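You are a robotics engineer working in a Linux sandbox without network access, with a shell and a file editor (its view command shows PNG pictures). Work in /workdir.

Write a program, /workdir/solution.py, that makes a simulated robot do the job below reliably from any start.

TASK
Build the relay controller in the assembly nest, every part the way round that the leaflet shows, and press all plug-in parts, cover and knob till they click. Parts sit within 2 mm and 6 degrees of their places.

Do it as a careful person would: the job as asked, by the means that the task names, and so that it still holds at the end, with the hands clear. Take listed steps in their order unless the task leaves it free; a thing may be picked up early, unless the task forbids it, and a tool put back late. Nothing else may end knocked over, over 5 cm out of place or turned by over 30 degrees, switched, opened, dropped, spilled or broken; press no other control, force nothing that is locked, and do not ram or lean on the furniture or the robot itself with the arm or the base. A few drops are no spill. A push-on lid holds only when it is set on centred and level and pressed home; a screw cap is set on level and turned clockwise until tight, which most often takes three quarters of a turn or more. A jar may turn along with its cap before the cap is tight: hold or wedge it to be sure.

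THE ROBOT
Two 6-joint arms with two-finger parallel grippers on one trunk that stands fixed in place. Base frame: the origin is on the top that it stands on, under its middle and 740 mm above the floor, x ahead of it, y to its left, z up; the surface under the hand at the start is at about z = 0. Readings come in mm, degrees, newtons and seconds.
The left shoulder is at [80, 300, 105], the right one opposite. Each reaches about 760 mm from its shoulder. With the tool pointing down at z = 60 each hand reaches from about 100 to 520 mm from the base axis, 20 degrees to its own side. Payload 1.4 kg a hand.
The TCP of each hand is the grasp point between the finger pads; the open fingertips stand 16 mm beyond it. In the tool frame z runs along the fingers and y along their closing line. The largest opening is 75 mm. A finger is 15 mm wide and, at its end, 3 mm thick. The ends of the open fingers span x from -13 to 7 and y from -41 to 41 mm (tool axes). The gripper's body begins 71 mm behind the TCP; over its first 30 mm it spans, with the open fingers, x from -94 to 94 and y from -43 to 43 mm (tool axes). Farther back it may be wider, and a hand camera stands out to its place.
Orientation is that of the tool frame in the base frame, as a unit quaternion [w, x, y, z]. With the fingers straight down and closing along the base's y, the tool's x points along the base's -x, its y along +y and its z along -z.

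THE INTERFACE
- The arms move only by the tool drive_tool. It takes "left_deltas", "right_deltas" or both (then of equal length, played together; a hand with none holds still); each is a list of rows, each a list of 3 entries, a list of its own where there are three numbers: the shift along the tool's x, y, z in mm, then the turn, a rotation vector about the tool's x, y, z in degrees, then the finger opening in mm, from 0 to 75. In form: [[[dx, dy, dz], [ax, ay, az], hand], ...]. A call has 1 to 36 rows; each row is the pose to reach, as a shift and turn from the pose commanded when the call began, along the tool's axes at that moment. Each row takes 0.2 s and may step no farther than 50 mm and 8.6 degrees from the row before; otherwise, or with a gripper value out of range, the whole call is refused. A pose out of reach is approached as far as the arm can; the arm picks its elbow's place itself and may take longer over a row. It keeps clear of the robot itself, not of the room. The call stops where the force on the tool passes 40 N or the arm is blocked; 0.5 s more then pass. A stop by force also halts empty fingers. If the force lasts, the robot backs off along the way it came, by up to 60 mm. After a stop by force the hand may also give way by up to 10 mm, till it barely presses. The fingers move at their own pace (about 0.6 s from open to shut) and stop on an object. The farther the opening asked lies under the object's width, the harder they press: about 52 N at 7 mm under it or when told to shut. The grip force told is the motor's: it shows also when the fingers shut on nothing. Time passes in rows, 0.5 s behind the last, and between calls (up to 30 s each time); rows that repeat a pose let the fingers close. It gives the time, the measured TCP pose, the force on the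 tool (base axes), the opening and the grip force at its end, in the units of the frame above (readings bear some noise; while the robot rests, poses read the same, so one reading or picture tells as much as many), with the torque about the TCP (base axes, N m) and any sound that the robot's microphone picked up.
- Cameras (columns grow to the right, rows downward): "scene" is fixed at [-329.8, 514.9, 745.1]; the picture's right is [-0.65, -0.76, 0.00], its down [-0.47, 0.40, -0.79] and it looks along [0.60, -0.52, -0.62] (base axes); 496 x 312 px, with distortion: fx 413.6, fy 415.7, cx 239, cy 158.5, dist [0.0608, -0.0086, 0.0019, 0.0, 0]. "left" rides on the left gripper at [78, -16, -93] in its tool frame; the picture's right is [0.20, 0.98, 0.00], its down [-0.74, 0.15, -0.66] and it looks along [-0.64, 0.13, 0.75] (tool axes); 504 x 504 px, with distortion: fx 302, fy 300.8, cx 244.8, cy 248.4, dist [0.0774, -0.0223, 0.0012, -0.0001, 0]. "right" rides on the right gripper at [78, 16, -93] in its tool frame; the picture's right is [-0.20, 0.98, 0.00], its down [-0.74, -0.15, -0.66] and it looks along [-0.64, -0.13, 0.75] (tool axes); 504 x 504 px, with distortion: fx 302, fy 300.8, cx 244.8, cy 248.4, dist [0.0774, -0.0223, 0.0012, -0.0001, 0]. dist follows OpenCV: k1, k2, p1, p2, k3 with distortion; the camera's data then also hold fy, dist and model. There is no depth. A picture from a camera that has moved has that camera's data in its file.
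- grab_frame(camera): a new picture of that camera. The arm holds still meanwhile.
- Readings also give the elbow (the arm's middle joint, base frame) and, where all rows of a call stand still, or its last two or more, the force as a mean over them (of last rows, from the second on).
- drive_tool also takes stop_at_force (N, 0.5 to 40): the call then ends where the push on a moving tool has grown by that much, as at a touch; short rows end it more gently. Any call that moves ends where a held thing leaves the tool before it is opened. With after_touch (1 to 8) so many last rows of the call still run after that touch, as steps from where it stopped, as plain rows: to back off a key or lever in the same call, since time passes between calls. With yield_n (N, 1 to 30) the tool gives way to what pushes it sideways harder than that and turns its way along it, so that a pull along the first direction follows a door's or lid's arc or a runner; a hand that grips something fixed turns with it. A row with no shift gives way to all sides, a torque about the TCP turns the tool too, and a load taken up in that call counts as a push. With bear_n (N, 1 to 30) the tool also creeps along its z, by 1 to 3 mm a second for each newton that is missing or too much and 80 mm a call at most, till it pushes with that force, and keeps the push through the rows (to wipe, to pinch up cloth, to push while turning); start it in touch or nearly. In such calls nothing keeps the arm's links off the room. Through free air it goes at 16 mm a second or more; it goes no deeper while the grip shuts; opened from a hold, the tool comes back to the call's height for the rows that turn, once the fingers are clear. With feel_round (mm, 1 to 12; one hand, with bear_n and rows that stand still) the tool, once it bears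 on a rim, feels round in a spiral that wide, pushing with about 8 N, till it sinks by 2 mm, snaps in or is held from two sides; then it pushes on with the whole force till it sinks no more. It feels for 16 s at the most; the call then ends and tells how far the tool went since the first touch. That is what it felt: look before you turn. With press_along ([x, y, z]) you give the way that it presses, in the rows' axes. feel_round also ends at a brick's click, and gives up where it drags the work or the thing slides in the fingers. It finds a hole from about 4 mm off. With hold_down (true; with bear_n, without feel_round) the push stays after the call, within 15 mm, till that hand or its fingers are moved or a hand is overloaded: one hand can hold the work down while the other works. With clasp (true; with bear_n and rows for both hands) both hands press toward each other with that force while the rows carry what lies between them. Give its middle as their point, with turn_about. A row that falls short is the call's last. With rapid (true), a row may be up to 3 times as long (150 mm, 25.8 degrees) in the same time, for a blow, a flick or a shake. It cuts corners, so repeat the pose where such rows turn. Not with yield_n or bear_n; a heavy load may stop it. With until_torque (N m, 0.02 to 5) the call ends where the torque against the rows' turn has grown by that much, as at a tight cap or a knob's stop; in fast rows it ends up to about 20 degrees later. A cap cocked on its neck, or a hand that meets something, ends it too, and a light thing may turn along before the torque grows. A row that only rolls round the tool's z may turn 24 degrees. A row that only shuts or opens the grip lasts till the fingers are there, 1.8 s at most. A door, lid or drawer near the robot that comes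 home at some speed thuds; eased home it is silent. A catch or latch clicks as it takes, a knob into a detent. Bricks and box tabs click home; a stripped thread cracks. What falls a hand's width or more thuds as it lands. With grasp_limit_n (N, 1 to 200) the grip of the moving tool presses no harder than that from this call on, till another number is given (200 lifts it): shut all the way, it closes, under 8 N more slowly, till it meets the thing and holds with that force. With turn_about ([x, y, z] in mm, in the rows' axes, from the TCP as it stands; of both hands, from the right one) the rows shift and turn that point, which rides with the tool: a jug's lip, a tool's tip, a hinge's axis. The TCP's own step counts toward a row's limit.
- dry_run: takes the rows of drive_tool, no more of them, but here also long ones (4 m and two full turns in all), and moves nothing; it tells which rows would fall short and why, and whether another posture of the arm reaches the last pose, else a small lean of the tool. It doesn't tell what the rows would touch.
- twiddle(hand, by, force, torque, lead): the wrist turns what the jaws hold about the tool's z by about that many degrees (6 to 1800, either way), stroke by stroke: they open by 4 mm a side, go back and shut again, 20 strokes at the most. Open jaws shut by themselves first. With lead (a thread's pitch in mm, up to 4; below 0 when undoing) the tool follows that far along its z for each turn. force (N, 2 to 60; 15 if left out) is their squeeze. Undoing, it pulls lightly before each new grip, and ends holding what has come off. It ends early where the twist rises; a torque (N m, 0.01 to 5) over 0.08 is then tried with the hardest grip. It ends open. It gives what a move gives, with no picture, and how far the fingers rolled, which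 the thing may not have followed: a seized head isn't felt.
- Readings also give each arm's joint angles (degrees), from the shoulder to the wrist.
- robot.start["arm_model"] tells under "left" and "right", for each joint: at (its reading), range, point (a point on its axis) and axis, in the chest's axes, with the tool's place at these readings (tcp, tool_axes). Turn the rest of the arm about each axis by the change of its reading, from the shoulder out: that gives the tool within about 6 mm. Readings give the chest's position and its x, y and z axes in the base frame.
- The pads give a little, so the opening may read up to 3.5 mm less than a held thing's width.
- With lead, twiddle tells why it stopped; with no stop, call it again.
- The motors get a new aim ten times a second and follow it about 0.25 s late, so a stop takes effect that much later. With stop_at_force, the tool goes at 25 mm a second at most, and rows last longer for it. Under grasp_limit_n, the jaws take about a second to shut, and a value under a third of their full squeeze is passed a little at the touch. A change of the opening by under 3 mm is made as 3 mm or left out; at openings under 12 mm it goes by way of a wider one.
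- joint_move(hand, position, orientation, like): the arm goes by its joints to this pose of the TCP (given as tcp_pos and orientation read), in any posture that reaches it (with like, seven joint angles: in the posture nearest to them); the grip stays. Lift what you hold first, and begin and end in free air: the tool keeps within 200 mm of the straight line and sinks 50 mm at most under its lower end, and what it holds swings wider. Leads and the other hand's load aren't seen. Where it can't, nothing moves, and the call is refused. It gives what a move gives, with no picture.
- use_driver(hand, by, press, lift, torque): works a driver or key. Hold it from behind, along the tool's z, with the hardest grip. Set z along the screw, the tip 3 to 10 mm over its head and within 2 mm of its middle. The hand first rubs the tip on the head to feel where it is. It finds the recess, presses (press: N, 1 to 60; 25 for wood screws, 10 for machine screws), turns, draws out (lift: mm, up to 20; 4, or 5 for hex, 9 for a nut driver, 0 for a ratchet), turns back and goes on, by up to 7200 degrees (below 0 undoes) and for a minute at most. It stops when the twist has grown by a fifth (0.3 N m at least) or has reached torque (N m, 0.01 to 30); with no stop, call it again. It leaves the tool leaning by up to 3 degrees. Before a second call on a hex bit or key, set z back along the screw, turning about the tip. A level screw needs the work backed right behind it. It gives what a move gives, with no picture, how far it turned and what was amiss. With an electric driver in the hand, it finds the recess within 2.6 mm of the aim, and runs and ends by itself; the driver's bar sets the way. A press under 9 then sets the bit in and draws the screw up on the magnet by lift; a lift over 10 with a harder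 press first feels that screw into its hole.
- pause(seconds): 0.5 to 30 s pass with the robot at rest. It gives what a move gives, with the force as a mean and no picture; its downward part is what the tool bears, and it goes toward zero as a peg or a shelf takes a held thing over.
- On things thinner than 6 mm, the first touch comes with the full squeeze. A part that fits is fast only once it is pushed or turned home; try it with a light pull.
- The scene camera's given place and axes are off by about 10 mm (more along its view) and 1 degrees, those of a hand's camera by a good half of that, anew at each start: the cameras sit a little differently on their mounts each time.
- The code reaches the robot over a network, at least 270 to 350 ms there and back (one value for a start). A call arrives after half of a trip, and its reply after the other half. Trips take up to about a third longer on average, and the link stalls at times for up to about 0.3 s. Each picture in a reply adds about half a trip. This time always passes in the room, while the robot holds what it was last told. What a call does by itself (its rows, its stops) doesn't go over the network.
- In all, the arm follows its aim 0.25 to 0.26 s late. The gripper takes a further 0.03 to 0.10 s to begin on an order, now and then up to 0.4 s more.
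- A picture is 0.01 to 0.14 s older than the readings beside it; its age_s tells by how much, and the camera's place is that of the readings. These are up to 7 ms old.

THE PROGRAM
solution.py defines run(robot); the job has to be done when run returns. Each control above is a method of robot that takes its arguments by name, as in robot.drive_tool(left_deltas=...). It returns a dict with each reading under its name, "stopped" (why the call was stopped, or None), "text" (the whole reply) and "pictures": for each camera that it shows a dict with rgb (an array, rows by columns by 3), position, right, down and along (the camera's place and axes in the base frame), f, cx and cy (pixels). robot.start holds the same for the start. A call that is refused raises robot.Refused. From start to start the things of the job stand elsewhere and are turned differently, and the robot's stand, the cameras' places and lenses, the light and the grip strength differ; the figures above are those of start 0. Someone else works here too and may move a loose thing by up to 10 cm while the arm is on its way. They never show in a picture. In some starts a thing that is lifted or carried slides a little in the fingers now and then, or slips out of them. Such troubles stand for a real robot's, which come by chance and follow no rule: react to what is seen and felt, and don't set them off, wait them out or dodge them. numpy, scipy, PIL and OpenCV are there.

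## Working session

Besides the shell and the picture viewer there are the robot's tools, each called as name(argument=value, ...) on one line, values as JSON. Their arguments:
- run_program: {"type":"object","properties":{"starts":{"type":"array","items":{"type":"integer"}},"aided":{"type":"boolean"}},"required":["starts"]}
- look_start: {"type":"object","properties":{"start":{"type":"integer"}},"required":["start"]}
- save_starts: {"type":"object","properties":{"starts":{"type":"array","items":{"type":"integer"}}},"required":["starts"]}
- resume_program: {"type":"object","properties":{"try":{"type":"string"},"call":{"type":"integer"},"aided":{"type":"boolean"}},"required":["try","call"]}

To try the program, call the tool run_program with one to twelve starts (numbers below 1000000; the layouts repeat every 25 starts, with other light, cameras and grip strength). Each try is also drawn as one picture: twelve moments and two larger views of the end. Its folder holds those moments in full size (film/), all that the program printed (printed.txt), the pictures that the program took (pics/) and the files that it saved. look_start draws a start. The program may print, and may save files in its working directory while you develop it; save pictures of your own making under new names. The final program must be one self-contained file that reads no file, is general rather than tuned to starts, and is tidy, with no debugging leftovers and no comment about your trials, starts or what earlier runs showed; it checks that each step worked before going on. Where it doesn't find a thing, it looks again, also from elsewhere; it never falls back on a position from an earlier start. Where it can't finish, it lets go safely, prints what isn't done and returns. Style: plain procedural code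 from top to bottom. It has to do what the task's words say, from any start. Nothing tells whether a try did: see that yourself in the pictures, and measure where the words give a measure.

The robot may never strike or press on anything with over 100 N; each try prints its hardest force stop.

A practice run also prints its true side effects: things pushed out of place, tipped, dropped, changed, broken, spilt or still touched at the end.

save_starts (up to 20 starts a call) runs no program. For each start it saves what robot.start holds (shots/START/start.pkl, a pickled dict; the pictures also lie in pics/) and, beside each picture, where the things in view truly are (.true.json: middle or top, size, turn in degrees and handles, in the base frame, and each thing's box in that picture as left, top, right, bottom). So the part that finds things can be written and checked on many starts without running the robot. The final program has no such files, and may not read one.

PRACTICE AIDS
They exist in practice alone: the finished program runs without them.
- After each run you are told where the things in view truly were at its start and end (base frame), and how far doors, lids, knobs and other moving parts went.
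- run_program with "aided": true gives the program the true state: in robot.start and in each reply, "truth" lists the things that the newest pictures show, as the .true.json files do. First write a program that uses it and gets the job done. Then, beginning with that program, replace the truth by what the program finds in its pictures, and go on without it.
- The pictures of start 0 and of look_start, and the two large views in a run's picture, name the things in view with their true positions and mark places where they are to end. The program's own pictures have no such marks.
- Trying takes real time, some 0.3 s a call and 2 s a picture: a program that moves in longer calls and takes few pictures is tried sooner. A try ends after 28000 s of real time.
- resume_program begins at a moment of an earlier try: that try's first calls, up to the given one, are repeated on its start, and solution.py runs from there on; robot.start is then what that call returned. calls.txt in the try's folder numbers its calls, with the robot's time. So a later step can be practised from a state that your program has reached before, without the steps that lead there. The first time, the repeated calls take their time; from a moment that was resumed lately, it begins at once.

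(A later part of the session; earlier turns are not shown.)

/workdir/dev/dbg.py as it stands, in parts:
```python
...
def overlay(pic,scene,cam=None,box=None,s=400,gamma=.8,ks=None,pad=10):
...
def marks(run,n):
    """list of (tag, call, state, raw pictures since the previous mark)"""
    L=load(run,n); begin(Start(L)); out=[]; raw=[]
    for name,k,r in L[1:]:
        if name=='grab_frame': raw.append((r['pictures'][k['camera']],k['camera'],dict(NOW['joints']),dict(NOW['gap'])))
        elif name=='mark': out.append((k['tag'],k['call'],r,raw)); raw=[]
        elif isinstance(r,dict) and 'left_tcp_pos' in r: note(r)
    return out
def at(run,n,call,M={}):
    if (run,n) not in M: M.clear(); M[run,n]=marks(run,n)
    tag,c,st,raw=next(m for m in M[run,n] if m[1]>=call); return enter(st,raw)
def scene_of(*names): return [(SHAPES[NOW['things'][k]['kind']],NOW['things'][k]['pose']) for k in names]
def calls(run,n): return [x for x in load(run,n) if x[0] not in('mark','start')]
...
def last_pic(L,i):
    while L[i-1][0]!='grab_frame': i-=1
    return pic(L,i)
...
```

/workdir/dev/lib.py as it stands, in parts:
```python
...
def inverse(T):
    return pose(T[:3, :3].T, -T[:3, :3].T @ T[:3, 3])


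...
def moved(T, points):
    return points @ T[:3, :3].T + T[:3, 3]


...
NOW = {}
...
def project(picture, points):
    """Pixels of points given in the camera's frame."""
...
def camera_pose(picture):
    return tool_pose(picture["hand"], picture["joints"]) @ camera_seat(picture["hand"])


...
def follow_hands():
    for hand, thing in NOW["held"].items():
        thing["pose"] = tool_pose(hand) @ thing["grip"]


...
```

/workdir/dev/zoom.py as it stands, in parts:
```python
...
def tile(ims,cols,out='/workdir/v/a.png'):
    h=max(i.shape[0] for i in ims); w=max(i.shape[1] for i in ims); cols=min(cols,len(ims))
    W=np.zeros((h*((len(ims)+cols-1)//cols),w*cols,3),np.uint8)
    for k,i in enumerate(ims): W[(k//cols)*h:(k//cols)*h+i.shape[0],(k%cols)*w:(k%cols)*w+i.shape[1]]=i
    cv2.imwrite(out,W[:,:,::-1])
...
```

```bash
cd /workdir; grep -n "base" runs/025_start521/dbg.txt | head -30; sed -n 1,140p runs/025_start521/dbg.txt | cut -c1-200 | tail -110; cat dev/dbg.py
```

```text
2:  24    49    base 1 left q 0.87 lead 29 [300.5 408.3  -7.8] [-0.01 -0.01  1.  ]
3:  26    56    base 2 left q 0.76 lead 190 [312.3 391.3  -2.7] [ 0.07 -0.    1.  ]
5:  26    56 carry base ('left', 5) None
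6:  26    56 ## plan base real 128 cpu 22
12:  34    70 carry base ('left', 0) None
13:  34    70 ## held base real 145 cpu 23
14:  38    82    reg l.nest 347/391 l.base 140/164 r.nest 211/255 r.base 225/259 [-0.7 -1.4  1.2] [-0.7 -0.2  1.7] [0. 0. 0.] [0. 0. 0.] [-0.1  0.4  0. ]
17:  41    84    reg l.nest 343/387 l.base 136/163 r.nest 207/251 r.base 227/262 [-0.2  0.1  0.3] [-0.  0.  0.] [0. 0. 0.] [0. 0. 0.] [-0.1 -0.2 -0.1]
21:  48    94 ## lined base real 182 cpu 25
22:  51    95    reg l.nest 390/440 l.base 141/166 r.nest 179/230 r.base 71/199 [ 1.3  0.2 -0.1] [ 0.1 -0.1  0.1] [0. 0. 0.] [0. 0. 0.] [-0.   0.2  0.1]
25:  55   101    reg l.nest 381/430 l.base 127/152 r.nest 183/239 r.base 101/201 [-0.4 -0.  -0.2] [0.1 0.  0. ] [0. 0. 0.] [0. 0. 0.] [-0.9 -0.3 -0.1]
27:  58   104    reg l.nest 403/456 l.base 130/154 r.nest 181/239 r.base 123/225 [-0.4  0.4 -0.3] [-0.  -0.5 -0.1] [0. 0. 0.] [0. 0. 0.] [ 1.   1.3 -0.3]
31:  61   108 ## lined base real 208 cpu 26
32:  64   110    reg l.nest 381/431 l.base 141/166 r.nest 181/232 r.base 98/215 [ 0.5 -0.3  0.5] [-0.  -0.1  0. ] [0. 0. 0.] [0. 0. 0.] [-0.1 -1.   0.1]
35:  68   116    reg l.nest 383/436 l.base 130/153 r.nest 180/237 r.base 106/212 [-0.1  0.1 -0. ] [ 0.1 -0.1  0. ] [0. 0. 0.] [0. 0. 0.] [ 0.5  0.3 -0.3]
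37:  71   119    reg l.nest 373/424 l.base 139/167 r.nest 182/234 r.base 115/212 [-0.2  0.8 -0.8] [-0.1 -0.8 -0.2] [0. 0. 0.] [0. 0. 0.] [-0.6 -0.3 -0.5]
41:  78   128 ## lined base real 243 cpu 27
42:  81   130    reg l.nest 368/418 l.base 136/164 r.nest 188/230 r.base 117/215 [-0.2 -1.   0.7] [-0.1  0.1 -0.1] [0. 0. 0.] [0. 0. 0.] [0.  0.1 0.1]
45:  85   136    reg l.nest 379/431 l.base 128/150 r.nest 180/231 r.base 120/220 [ 0.2  0.4 -0.2] [-0.1 -0.3 -0.1] [0. 0. 0.] [0. 0. 0.] [-0.4 -0.4 -0.4]
47:  88   138    reg l.nest 373/421 l.base 136/162 r.nest 195/234 r.base 93/244 [-0.3 -0.5  0. ] [0.  0.3 0. ] [0. 0. 0.] [0. 0. 0.] [0.9 0.4 1.2]
51:  93   145 ## lined base real 275 cpu 28
52:  96   147    reg l.nest 366/414 l.base 138/163 r.nest 178/232 r.base 71/199 [ 0.4 -0.1  0.3] [0.  0.1 0.1] [0. 0. 0.] [0. 0. 0.] [ 0.1  0.1 -0. ]
55: 100   153    reg l.nest 380/433 l.base 136/160 r.nest 181/240 r.base 99/204 [-0.1 -0.1 -0.2] [0.1 0.1 0.1] [0. 0. 0.] [0. 0. 0.] [-0.1  0.   0.2]
57: 103   155    reg l.nest 368/420 l.base 135/161 r.nest 181/241 r.base 115/226 [-0.4  0.5 -0.4] [ 0.1 -0.2 -0. ] [0. 0. 0.] [0. 0. 0.] [-0.6  0.1 -0.6]
61: 104   158 ## lined base real 299 cpu 29
62: 107   160    reg l.nest 378/432 l.base 136/160 r.nest 180/231 r.base 107/201 [ 0.4 -0.2  0.8] [-0.2  0.2  0. ] [0. 0. 0.] [0. 0. 0.] [ 0.9 -0.4  0.3]
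65: 111   165    reg l.nest 384/439 l.base 137/161 r.nest 180/233 r.base 115/221 [-0.  -0.1 -0.4] [-0.1 -0.  -0. ] [0. 0. 0.] [0. 0. 0.] [-0.5  0.2 -0.3]
67: 115   175    reg l.nest 368/419 l.base 140/165 r.nest 261/325 r.base 133/228 [-0.2  0.5  0.1] [-1.9 -1.8  0.2] [0. 0. 0.] [0. 0. 0.] [1.2 0.3 0.9]
71: 121   183 ## lined base real 342 cpu 31
72: 124   185    reg l.nest 369/419 l.base 134/157 r.nest 230/317 r.base 155/239 [ 0.1 -0.2  0.4] [0.2 0.1 0. ] [0. 0. 0.] [0. 0. 0.] [-0.4 -0.2 -0.2]
  61   108 ## lined base real 208 cpu 26
  64   110    reg l.nest 381/431 l.base 141/166 r.nest 181/232 r.base 98/215 [ 0.5 -0.3  0.5] [-0.  -0.1  0. ] [0. 0. 0.] [0. 0. 0.] [-0.1 -1.   0.1]
  64   110    watch [-0.1 -0.5  5.9  0.5 -0.2  0.2]
  65   115    push 8
  68   116    reg l.nest 383/436 l.base 130/153 r.nest 180/237 r.base 106/212 [-0.1  0.1 -0. ] [ 0.1 -0.1  0. ] [0. 0. 0.] [0. 0. 0.] [ 0.5  0.3 -0.3]
  68   116    watch [ 1.4 -0.5  3.7  1.  -1.6  0.2]
  71   119    reg l.nest 373/424 l.base 139/167 r.nest 182/234 r.base 115/212 [-0.2  0.8 -0.8] [-0.1 -0.8 -0.2] [0. 0. 0.] [0. 0. 0.] [-0.6 -0.3 -0.5]
  71   119    watch [ 0.7  0.2  4.8 -0.9 -1.7 -0.1]
  78   128    settled 6 [0.15 0.47 0.1 ]
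  78   128 aim [-0.61  0.31]
  78   128 ## lined base real 243 cpu 27
  81   130    reg l.nest 368/418 l.base 136/164 r.nest 188/230 r.base 117/215 [-0.2 -1.   0.7] [-0.1  0.1 -0.1] [0. 0. 0.] [0. 0. 0.] [0.  0.1 0.1]
  81   130    watch [ 0.3 -0.2  5.6  0.8 -0.1 -0. ]
  82   134    push 8
  85   136    reg l.nest 379/431 l.base 128/150 r.nest 180/231 r.base 120/220 [ 0.2  0.4 -0.2] [-0.1 -0.3 -0.1] [0. 0. 0.] [0. 0. 0.] [-0.4 -0.4 -0.4]
  85   136    watch [ 1.   0.1  3.4  1.5 -1.6 -0.2]
  88   138    reg l.nest 373/421 l.base 136/162 r.nest 195/234 r.base 93/244 [-0.3 -0.5  0. ] [0.  0.3 0. ] [0. 0. 0.] [0. 0. 0.] [0.9 0.4 1.2]
  88   138    watch [ 1.6 -0.3  8.3  2.5 -1.7 -0. ]
  93   145    settled 4 [-0.03 -0.01  0.41]
  93   145 aim [-1.03  0.43]
  93   145 ## lined base real 275 cpu 28
  96   147    reg l.nest 366/414 l.base 138/163 r.nest 178/232 r.base 71/199 [ 0.4 -0.1  0.3] [0.  0.1 0.1] [0. 0. 0.] [0. 0. 0.] [ 0.1  0.1 -0. ]
  96   147    watch [ 0.5  0.4  5.4  0.2 -0.6 -0.1]
  97   152    push 8
 100   153    reg l.nest 380/433 l.base 136/160 r.nest 181/240 r.base 99/204 [-0.1 -0.1 -0.2] [0.1 0.1 0.1] [0. 0. 0.] [0. 0. 0.] [-0.1  0.   0.2]
 100   153    watch [ 0.9  0.3  3.5  0.1 -1.7  0. ]
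 103   155    reg l.nest 368/420 l.base 135/161 r.nest 181/241 r.base 115/226 [-0.4  0.5 -0.4] [ 0.1 -0.2 -0. ] [0. 0. 0.] [0. 0. 0.] [-0.6  0.1 -0.6]
 103   155    watch [ 0.6  0.   5.3 -2.  -1.8 -0. ]
 104   158    settled 0 [ 0.04 -0.14  1.43]
 104   158 aim [-1.54  0.41]
 104   158 ## lined base real 299 cpu 29
 107   160    reg l.nest 378/432 l.base 136/160 r.nest 180/231 r.base 107/201 [ 0.4 -0.2  0.8] [-0.2  0.2  0. ] [0. 0. 0.] [0. 0. 0.] [ 0.9 -0.4  0.3]
 107   160    watch [-0.  -0.3  3.7  1.2 -1.4  0.2]
 108   164    push 8
 111   165    reg l.nest 384/439 l.base 137/161 r.nest 180/233 r.base 115/221 [-0.  -0.1 -0.4] [-0.1 -0.  -0. ] [0. 0. 0.] [0. 0. 0.] [-0.5  0.2 -0.3]
 111   165    watch [ 0.1 -0.4  3.7  1.4 -1.4  0.2]
 115   175    reg l.nest 368/419 l.base 140/165 r.nest 261/325 r.base 133/228 [-0.2  0.5  0.1] [-1.9 -1.8  0.2] [0. 0. 0.] [0. 0. 0.] [1.2 0.3 0.9]
 115   175    watch [ 0.6  0.1  7.6  1.2 -1.8  0.3]
 121   183    settled 5 [0.43 0.45 0.39]
 121   183 aim [-0.94  0.17]
 121   183 ## lined base real 342 cpu 31
 124   185    reg l.nest 369/419 l.base 134/157 r.nest 230/317 r.base 155/239 [ 0.1 -0.2  0.4] [0.2 0.1 0. ] [0. 0. 0.] [0. 0. 0.] [-0.4 -0.2 -0.2]
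 124   185    watch [-0.6  0.6  5.9  1.  -0.5 -0.5]
 125   190    push 8
 128   191    reg l.nest 372/423 l.base 135/160 r.nest 217/277 r.base 137/184 [ 0.6  0.2 -0.1] [ 0.1 -0.   0.1] [0. 0. 0.] [0. 0. 0.] [-0.5 -0.  -0.3]
 128   191    watch [ 0.3 -0.   4.   1.5 -1.6 -0.4]
 131   193    reg l.nest 370/421 l.base 137/161 r.nest 221/324 r.base 127/227 [-0.2 -0.1 -0. ] [0.1 0.  0. ] [0. 0. 0.] [0. 0. 0.] [ 0.5  0.3 -0.3]
 131   193    watch [ 0.4 -0.5  5.5  1.3 -1.7 -0.4]
 133   197    settled 1 [ 0.5   0.29 -0.44]
 133   197 aim [-0.5   0.08]
 133   197 ## lined base real 370 cpu 32
 136   199    reg l.nest 367/417 l.base 135/158 r.nest 236/323 r.base 155/225 [-0.3  0.1  0.2] [0.1 0.2 0. ] [0. 0. 0.] [0. 0. 0.] [-0.1 -0.4  0.4]
 136   199    watch [-0.6  0.3  5.1  0.2 -0.8  0.2]
 137   204    push 8
 140   205    reg l.nest 378/428 l.base 135/159 r.nest 223/324 r.base 137/213 [-0.4 -0.1 -0.3] [0.  0.1 0. ] [0. 0. 0.] [0. 0. 0.] [-0.1 -0.1 -0.2]
 140   205    watch [-0.3  0.4  3.5  0.4 -1.7  0.2]
 143   208    reg l.nest 371/421 l.base 135/158 r.nest 276/328 r.base 162/229 [-0.2 -0.4 -0. ] [ 0.  -0.  -0.1] [0. 0. 0.] [0. 0. 0.] [0.3 0.5 0.3]
 143   208    watch [-0.3  0.3  6.4  0.2 -1.8  0.2]
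 145   212    settled 1 [-0.68  0.11  1.14]
 145   212 aim [-0.38 -0.3 ]
 145   212 ## lined base real 399 cpu 34
 148   214    reg l.nest 363/412 l.base 133/154 r.nest 220/325 r.base 125/205 [0.3 0.3 0.4] [0. 0. 0.] [0. 0. 0.] [0. 0. 0.] [ 0.2 -0.2 -0.1]
 148   214    watch [ 0.2  0.1  4.6  0.3 -1.  -0.1]
 149   218    push 8
 152   219    reg l.nest 364/414 l.base 131/153 r.nest 218/308 r.base 121/172 [-0.1  0.1 -0.4] [0.  0.  0.1] [0. 0. 0.] [0. 0. 0.] [-0.4 -0.3  0.1]
 152   219    watch [ 0.4 -0.   3.6  0.5 -1.7 -0.1]
 155   222    reg l.nest 377/430 l.base 131/154 r.nest 268/327 r.base 137/221 [ 0.3 -0.2 -0.2] [-0. -0. -0.] [0. 0. 0.] [0. 0. 0.] [0.2 0.3 0. ]
 155   222    watch [ 0.4 -0.1  6.2  0.2 -1.8 -0.1]
 157   226    settled 1 [-0.01  0.31  0.76]
 157   226 aim [-0.36 -0.7 ]
 157   226 ## lined base real 427 cpu 35
 160   228    reg l.nest 361/410 l.base 133/156 r.nest 220/325 r.base 129/208 [-0.3  0.1  0.7] [0.  0.1 0. ] [0. 0. 0.] [0. 0. 0.] [ 0.4 -0.2 -0.1]
 160   228    watch [ 0.2 -0.   4.6  0.4 -1.  -0. ]
 161   232    push 8
 164   233    reg l.nest 367/419 l.base 132/153 r.nest 219/316 r.base 126/191 [ 0.5  0.2 -0.4] [ 0. -0.  0.] [0. 0. 0.] [0. 0. 0.] [-0.6 -0.1 -0.1]
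 164   233    watch [ 0.5 -0.   3.6  0.4 -1.7 -0. ]
 167   236    reg l.nest 363/412 l.base 128/153 r.nest 272/324 r.base 141/223 [-0.1 -0.2  0.1] [-0. -0.  0.] [0. 0. 0.] [0. 0. 0.] [ 0.4  0.3 -0. ]
 167   236    watch [ 0.8 -0.2  7.   0.  -1.8 -0.1]
 170   241    settled 2 [ 0.69 -0.28  0.37]
 170   241 aim [-0.35 -1.11]
 170   241 ## lined base real 453 cpu 36
 173   243    reg l.nest 355/404 l.base 131/154 r.nest 217/284 r.base 125/157 [-0.7 -0.2  0.5] [-0.  -0.1 -0. ] [0. 0. 0.] [0. 0. 0.] [ 0.4 -0.1  0.2]
 173   243    watch [-0.3 -0.3  5.9  0.3 -0.3 -0.1]
 174   247    push 8
 177   248    reg l.nest 370/421 l.base 130/153 r.nest 216/279 r.base 126/168 [ 0.4  0.2 -0.5] [ 0.  -0.1 -0. ] [0. 0. 0.] [0. 0. 0.] [ 0.8  0.1 -0.2]
 177   248    watch [ 1.6 -0.2  3.7  0.7 -1.6 -0.2]
 179   252 TROUBLE the base doesn't go in
 179   252 ## trouble base real 475 cpu 37
 181   254 move base ('left', 0, array([320.95, 435.02,   0.  ])) False
 184   264    held q 0.85 [0.85] [-0.1 -0.2 -0.2 -0.4 -0.1 -0.1] 2
 191   276    base 1 left q 0.82 lead 143 [322.6 430.7  -8. ] [ 0.16 -0.04  0.99]
 193   282    base 2 left q 0.86 lead 219 [321.4 433.4  -2.9] [-0.01 -0.    1.  ]
 193   282    flat True 0.85 [319.6 434.6  -1. ] [-0.01  0.01  1.  ]
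 193   282 carry base ('left', 12) None
 193   282 ## plan base real 520 cpu 43
 195   289    sight q 0.87 [190]
 195   289    hover [ 0.5 -0.8  1.8 -0.3  0.4  0.6]
 196   291    settled 0 [-1.1   0.25 -0.92]
 199   295    closed [-0.5 -0.4 -0.8 -0.3 -0.2  0.1] 55.4 56
 201   297    held q 0.86 [0.86] [-0.4 -0.2 -2.6 -0.2 -0.2  0.1] 2
 201   297 carry base None None
 201   297 move base ('left', 0, array([328.66, 430.79,   0.  ])) False
 203   299    held q 0.86 [0.86] [-0.3  0.5  0.5 -0.1 -0.1 -0.1] 2
 208   306    base 1 left q 0.77 lead 22 [331.  423.1  -0.3] [0.05 0.   1.  ]
 210   312    base 2 left q 0.82 lead 329 [328.5 428.6  -0.3] [0.02 0.02 1.  ]
 210   312    flat True 0.79 [328.  429.5   0.4] [ 0.   -0.01  1.  ]
 210   312 carry base ('left', 8) None
 210   312 ## plan base real 560 cpu 48
 212   320    sight q 0.88 [208]
 212   320    hover [ 1.4 -0.5  3.4  0.1 -0.5  0.1]
from lib import *
import lib,pickle,time,sys
from zoom import zoom,tile,load,frames
np.set_printoptions(precision=2,suppress=True,linewidth=200)
def overlay(pic,scene,cam=None,box=None,s=400,gamma=.8,ks=None,pad=10):
    cam=camera_pose(pic) if cam is None else cam; sc=[(m,inverse(cam)@T) for m,T in scene]
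    SS=[edge_samples(pic,*sc[k],sc[:k]+sc[k+1:]) for k in (ks or range(len(sc)))]; SS=[S for S in SS if S is not None]
    if box is None:
        if SS: p=np.vstack([S['pixels'] for S in SS]); box=np.r_[p.min(0)-pad,p.max(0)+pad].astype(int)
        else: box=np.array([0,0,504,504])
    box=np.array(box)
    if s>50: s=s/max(box[2]-box[0],box[3]-box[1])
    im=zoom(pic['rgb'],[int(b) for b in box],s,gamma,grid=0)
    for S in SS:
        for p,h in zip((S['pixels']-box[:2]+.5)*s-.5,S['coloured']): cv2.circle(im,(int(p[0]*16),int(p[1]*16)),12,(255,0,255) if h else (0,255,255),-1,cv2.LINE_AA,4)
    return im
def label(im,t): cv2.putText(im,str(t),(3,14),0,.5,(255,0,0),1); return im
class Start:
    def __init__(s,L): s.start=L[0][2]
def replay(run,n,tags=None):
    """{tag: (state at the mark, pictures taken since the previous mark)}"""
    L=load(run,n); begin(Start(L)); out={}; raw=[]
    for name,k,r in L[1:]:
        if name=='grab_frame': raw.append((r['pictures'][k['camera']],k['camera'],dict(NOW['joints']),dict(NOW['gap'])))
        elif name=='mark':
            if tags is None or k['tag'] in tags: out[k['tag']]=(r,raw)
            raw=[]
        elif isinstance(r,dict) and 'left_tcp_pos' in r: note(r)
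    return out
def enter(state,raw=()):
    NOW.update(pickle.loads(pickle.dumps(state))); keep=dict(NOW['joints']),dict(NOW['gap']); P=[]
    for p,h,j,g in raw:
        NOW['joints'],NOW['gap']=j,g; P.append(develop(p,h))
    NOW['joints'],NOW['gap']=keep
    return P
def marks(run,n):
    """list of (tag, call, state, raw pictures since the previous mark)"""
    L=load(run,n); begin(Start(L)); out=[]; raw=[]
    for name,k,r in L[1:]:
        if name=='grab_frame': raw.append((r['pictures'][k['camera']],k['camera'],dict(NOW['joints']),dict(NOW['gap'])))
        elif name=='mark': out.append((k['tag'],k['call'],r,raw)); raw=[]
        elif isinstance(r,dict) and 'left_tcp_pos' in r: note(r)
    return out
def at(run,n,call,M={}):
    if (run,n) not in M: M.clear(); M[run,n]=marks(run,n)
    tag,c,st,raw=next(m for m in M[run,n] if m[1]>=call); return enter(st,raw)
def scene_of(*names): return [(SHAPES[NOW['things'][k]['kind']],NOW['things'][k]['pose']) for k in names]
def calls(run,n): return [x for x in load(run,n) if x[0] not in('mark','start')]
def pic(L,i): return label(L[i-1][2]['pictures'][L[i-1][1]['camera']]['rgb'].copy(),i)
def last_pic(L,i):
    while L[i-1][0]!='grab_frame': i-=1
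    return pic(L,i)
def asm(T=None):
    nest=NOW['things']['nest']['pose']; T=nest if T is None else T
    return [(SHAPES[t['kind']],T@inverse(nest)@t['pose']) for t in NOW['things'].values() if t['built'] or t['name']=='nest']
def held(): return [(SHAPES[t['kind']],t['pose']) for t in NOW['held'].values()]
```

```bash
cd /workdir/dev; python - <<'E'
from dbg import *
import inspect, zoom as Z
print(inspect.getsource(Z.tile))
L=calls(25,521)
ims=[]
for i in (110,111,127,128):
    print(i,L[i-1][0],L[i-1][1] if L[i-1][0]=='grab_frame' else '')
    ims.append(cv2.resize(last_pic(L,i),None,fx=1.5,fy=1.5,interpolation=cv2.INTER_CUBIC))
tile(ims,2)
E
sed -n 140,175p ../runs/025_start521/dbg.txt | cut -c1-160; grep -n "nest\|stop" ../src/30_shapes.py
```

```text
def tile(ims,cols,out='/workdir/v/a.png'):
    h=max(i.shape[0] for i in ims); w=max(i.shape[1] for i in ims); cols=min(cols,len(ims))
    W=np.zeros((h*((len(ims)+cols-1)//cols),w*cols,3),np.uint8)
    for k,i in enumerate(ims): W[(k//cols)*h:(k//cols)*h+i.shape[0],(k%cols)*w:(k%cols)*w+i.shape[1]]=i
    cv2.imwrite(out,W[:,:,::-1])

110 grab_frame {'camera': 'left'}
111 grab_frame {'camera': 'right'}
127 grab_frame {'camera': 'left'}
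128 grab_frame {'camera': 'right'}
 212   320    hover [ 1.4 -0.5  3.4  0.1 -0.5  0.1]
 213   322    settled 0 [-0.75 -0.61 -0.83]
 216   326    closed [-1.   0.3 -0.3 -0.   0.1  0. ] 55.3 56
 218   327    held q 0.87 [0.87] [-1.2  0.1 -0.7 -0.2  0.1  0.2] 2
 218   327 carry base ('left', 0) None
 218   327 ## held base real 578 cpu 49
 222   339    reg l.nest 344/388 l.base 145/168 r.nest 234/278 r.base 225/257 [-0.7 -1.2  0.7] [0.1 1.  0.1] [0. 0. 0.] [0. 0. 0.] [-0.1  0.   0.1]
 222   339    watch [-1.6 -2.3 22.3  0.5  0.3 -0.2]
 223   342    settled 0 [-0.73  0.17 -0.78]
 225   342    reg l.nest 339/385 l.base 143/168 r.nest 219/265 r.base 233/269 [ 0.5 -0.2 -0.1] [-0.1 -0.1 -0. ] [0. 0. 0.] [0. 0. 0.] [-0.1  0.1 -0.2]
 225   342    watch [-0.   0.6 18.5 -0.1  0.   0.1]
 226   344    settled 0 [0.03 0.65 0.02]
 226   344 aim [0. 0.]
 226   344 ## lined base real 609 cpu 50
 229   346    reg l.nest 381/432 l.base 122/144 r.nest 190/262 r.base 160/189 [0.6 0.4 0.1] [-0.   0.1  0.1] [0. 0. 0.] [0. 0. 0.] [-0.1  0.   0.3]
 229   346    watch [ 0.4  0.1  0.5 -0.1  0.   0.1]
 230   350    push 8
 233   352    reg l.nest 386/438 l.base 122/144 r.nest 189/260 r.base 159/187 [-0.5 -0.2 -0.2] [ 0.1 -0.   0. ] [0. 0. 0.] [0. 0. 0.] [-0.2  0.1 -0.1]
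 233   352    watch [0.5 0.2 0.4 0.2 0.  0.1]
 235   352    reg l.nest 381/432 l.base 122/144 r.nest 188/258 r.base 160/190 [-0. -0. -0.] [0.  0.  0.1] [0. 0. 0.] [0. 0. 0.] [0.  0.  0.1]
 235   352    watch [0.5 0.2 0.5 0.1 0.  0.1]
 235   352 final base [0.49 0.18 0.5 ]
 235   352 ## final base real 632 cpu 51
 237   357 ## built base real 635 cpu 51
 240   365    board 1 left q 0.80 lead 1893 [578.1 288.    0. ] [0. 0. 1.]
 242   370    board 2 left q 0.81 lead 3138 [577.1 288.1   0.9] [-0. -0.  1.]
 242   370    flat True 0.81 [577.1 288.1   0.9] [-0. -0.  1.]
 242   370 carry board None None
 242   370 move board ('left', np.float64(32.31173121881412), array([319.18, 383.79,   0.  ])) False
 244   377    sight q 0.80 [394]
 244   377    hover [ 2.6 -1.9  3.9  0.   0.5  0.4]
 246   380    settled 1 [ 0.78  1.34 -1.35]
 250   386    closed [ 0.7  0.3 -0.2  0.1  0.   0.1] 27.6 27.4
 252   387    held q 0.77 [0.77] [-1.8  0.4  0.7  0.  -0.3 -0.5] 2
 254   394    held q 0.78 [0.78] [ 1.2 -0.2 -1.   0.3 -0.2 -0. ] 2
 259   404    board 1 left q 0.80 lead 2264 [319.6 382.4   0.1] [-0.01  0.01  1.  ]
3:# Parts share the nest's axes: x along it, away from the yellow mark, and y away from its label.
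42:def nest_solids():
43:    stop = [(0, 8), (7.4, 8), (7.4, 15.3), (2.45, 15.3), (0, 12.8)]
45:    solids += [([(sx * x, sy * (28.6 + d), z) for x in (62, 110) for d, z in stop], "dark")
47:    return solids + [([(sx * (102.6 + d), y, z) for y in ys for d, z in stop], "dark")
169:    "nest": make_shape(nest_solids(), 1.2, box(124.7, 44.8, (0, 8)), [box(124.7, 44.8, (0, 8))] + [s for s, _ in nest_solids()[2:]]),
```

View /workdir/v/a.png

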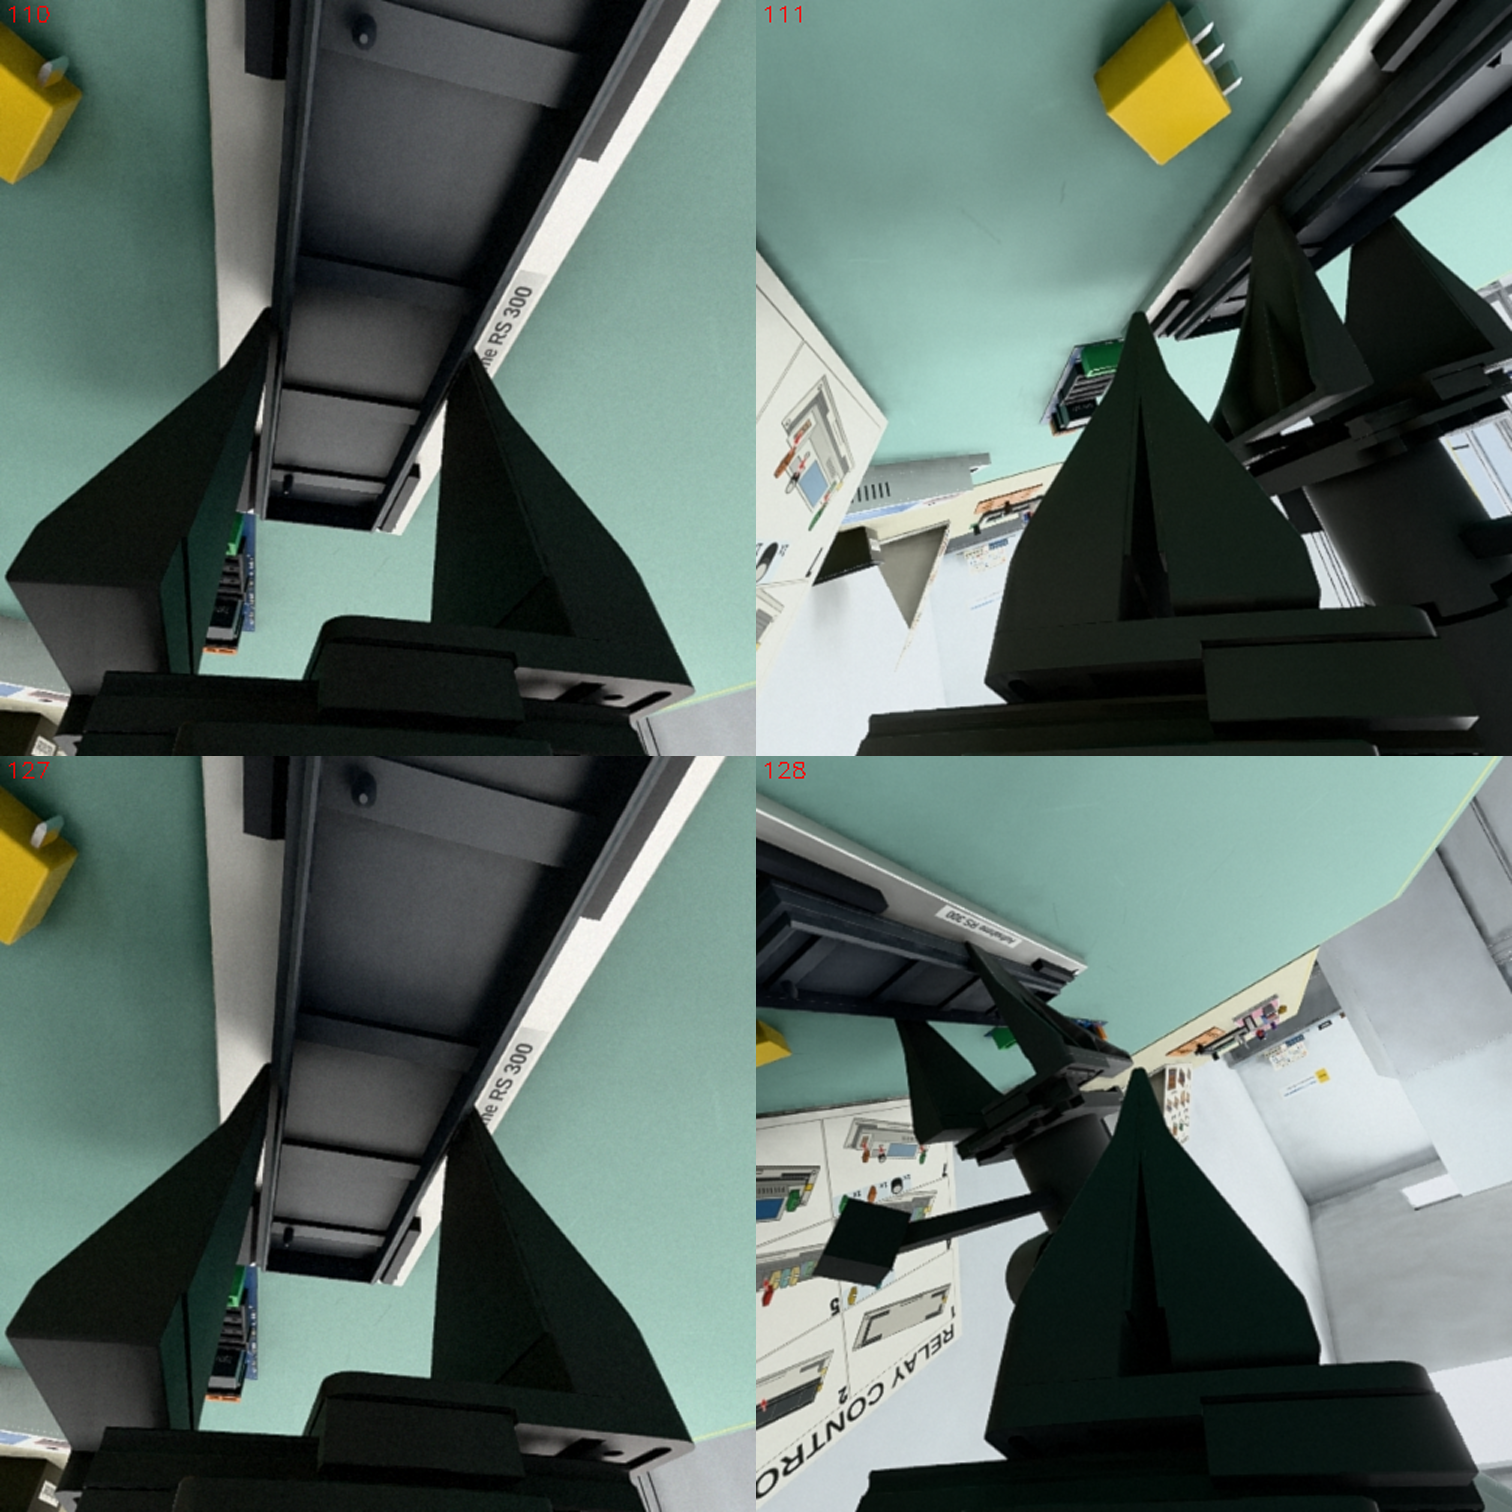

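```bash
cd /workdir/dev; python - <<'E'
from dbg import *
M=marks(25,521)
print([(m[0],m[1]) for m in M[:18]])
ims=[]
for call in (61,133):
    P=at(25,521,call)
    for p in P[-2:]:
        NOW['joints'][p['hand']]=p['joints']
        st=NOW['things']
        NOW['joints']={h:v[0] for h,v in p['hands'].items()}; follow_hands()
        sc=scene_of('nest','base')
        cam=camera_pose(p); e=project(p,moved(inverse(cam)@st['nest']['pose'],np.array([[100.,0,12],[-100,0,12]])))
        print(call,p['hand'],e)
        c=e[0] if (0<e[0]).all() and (e[0]<504).all() else e[1]
        ims.append(overlay(p,sc,box=np.r_[c-70,c+70].astype(int),s=700,gamma=.6))
tile(ims,2)
E
```

```text
[('survey', 20), ('plan base', 26), ('held base', 34), ('lined base', 48), ('lined base', 61), ('lined base', 78), ('lined base', 93), ('lined base', 104), ('lined base', 121), ('lined base', 133), ('lined base', 145), ('lined base', 157), ('lined base', 170), ('trouble base', 179), ('plan base', 193), ('plan base', 210), ('held base', 218), ('lined base', 226)]
61 left [[330.01 -98.58]
 [211.95 348.35]]
61 right [[571.88 -56.62]
 [297.09 212.45]]
133 left [[ 338.14 -121.49]
 [ 213.47  331.39]]
133 right [[-25.78 110.99]
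 [182.42 160.97]]
```

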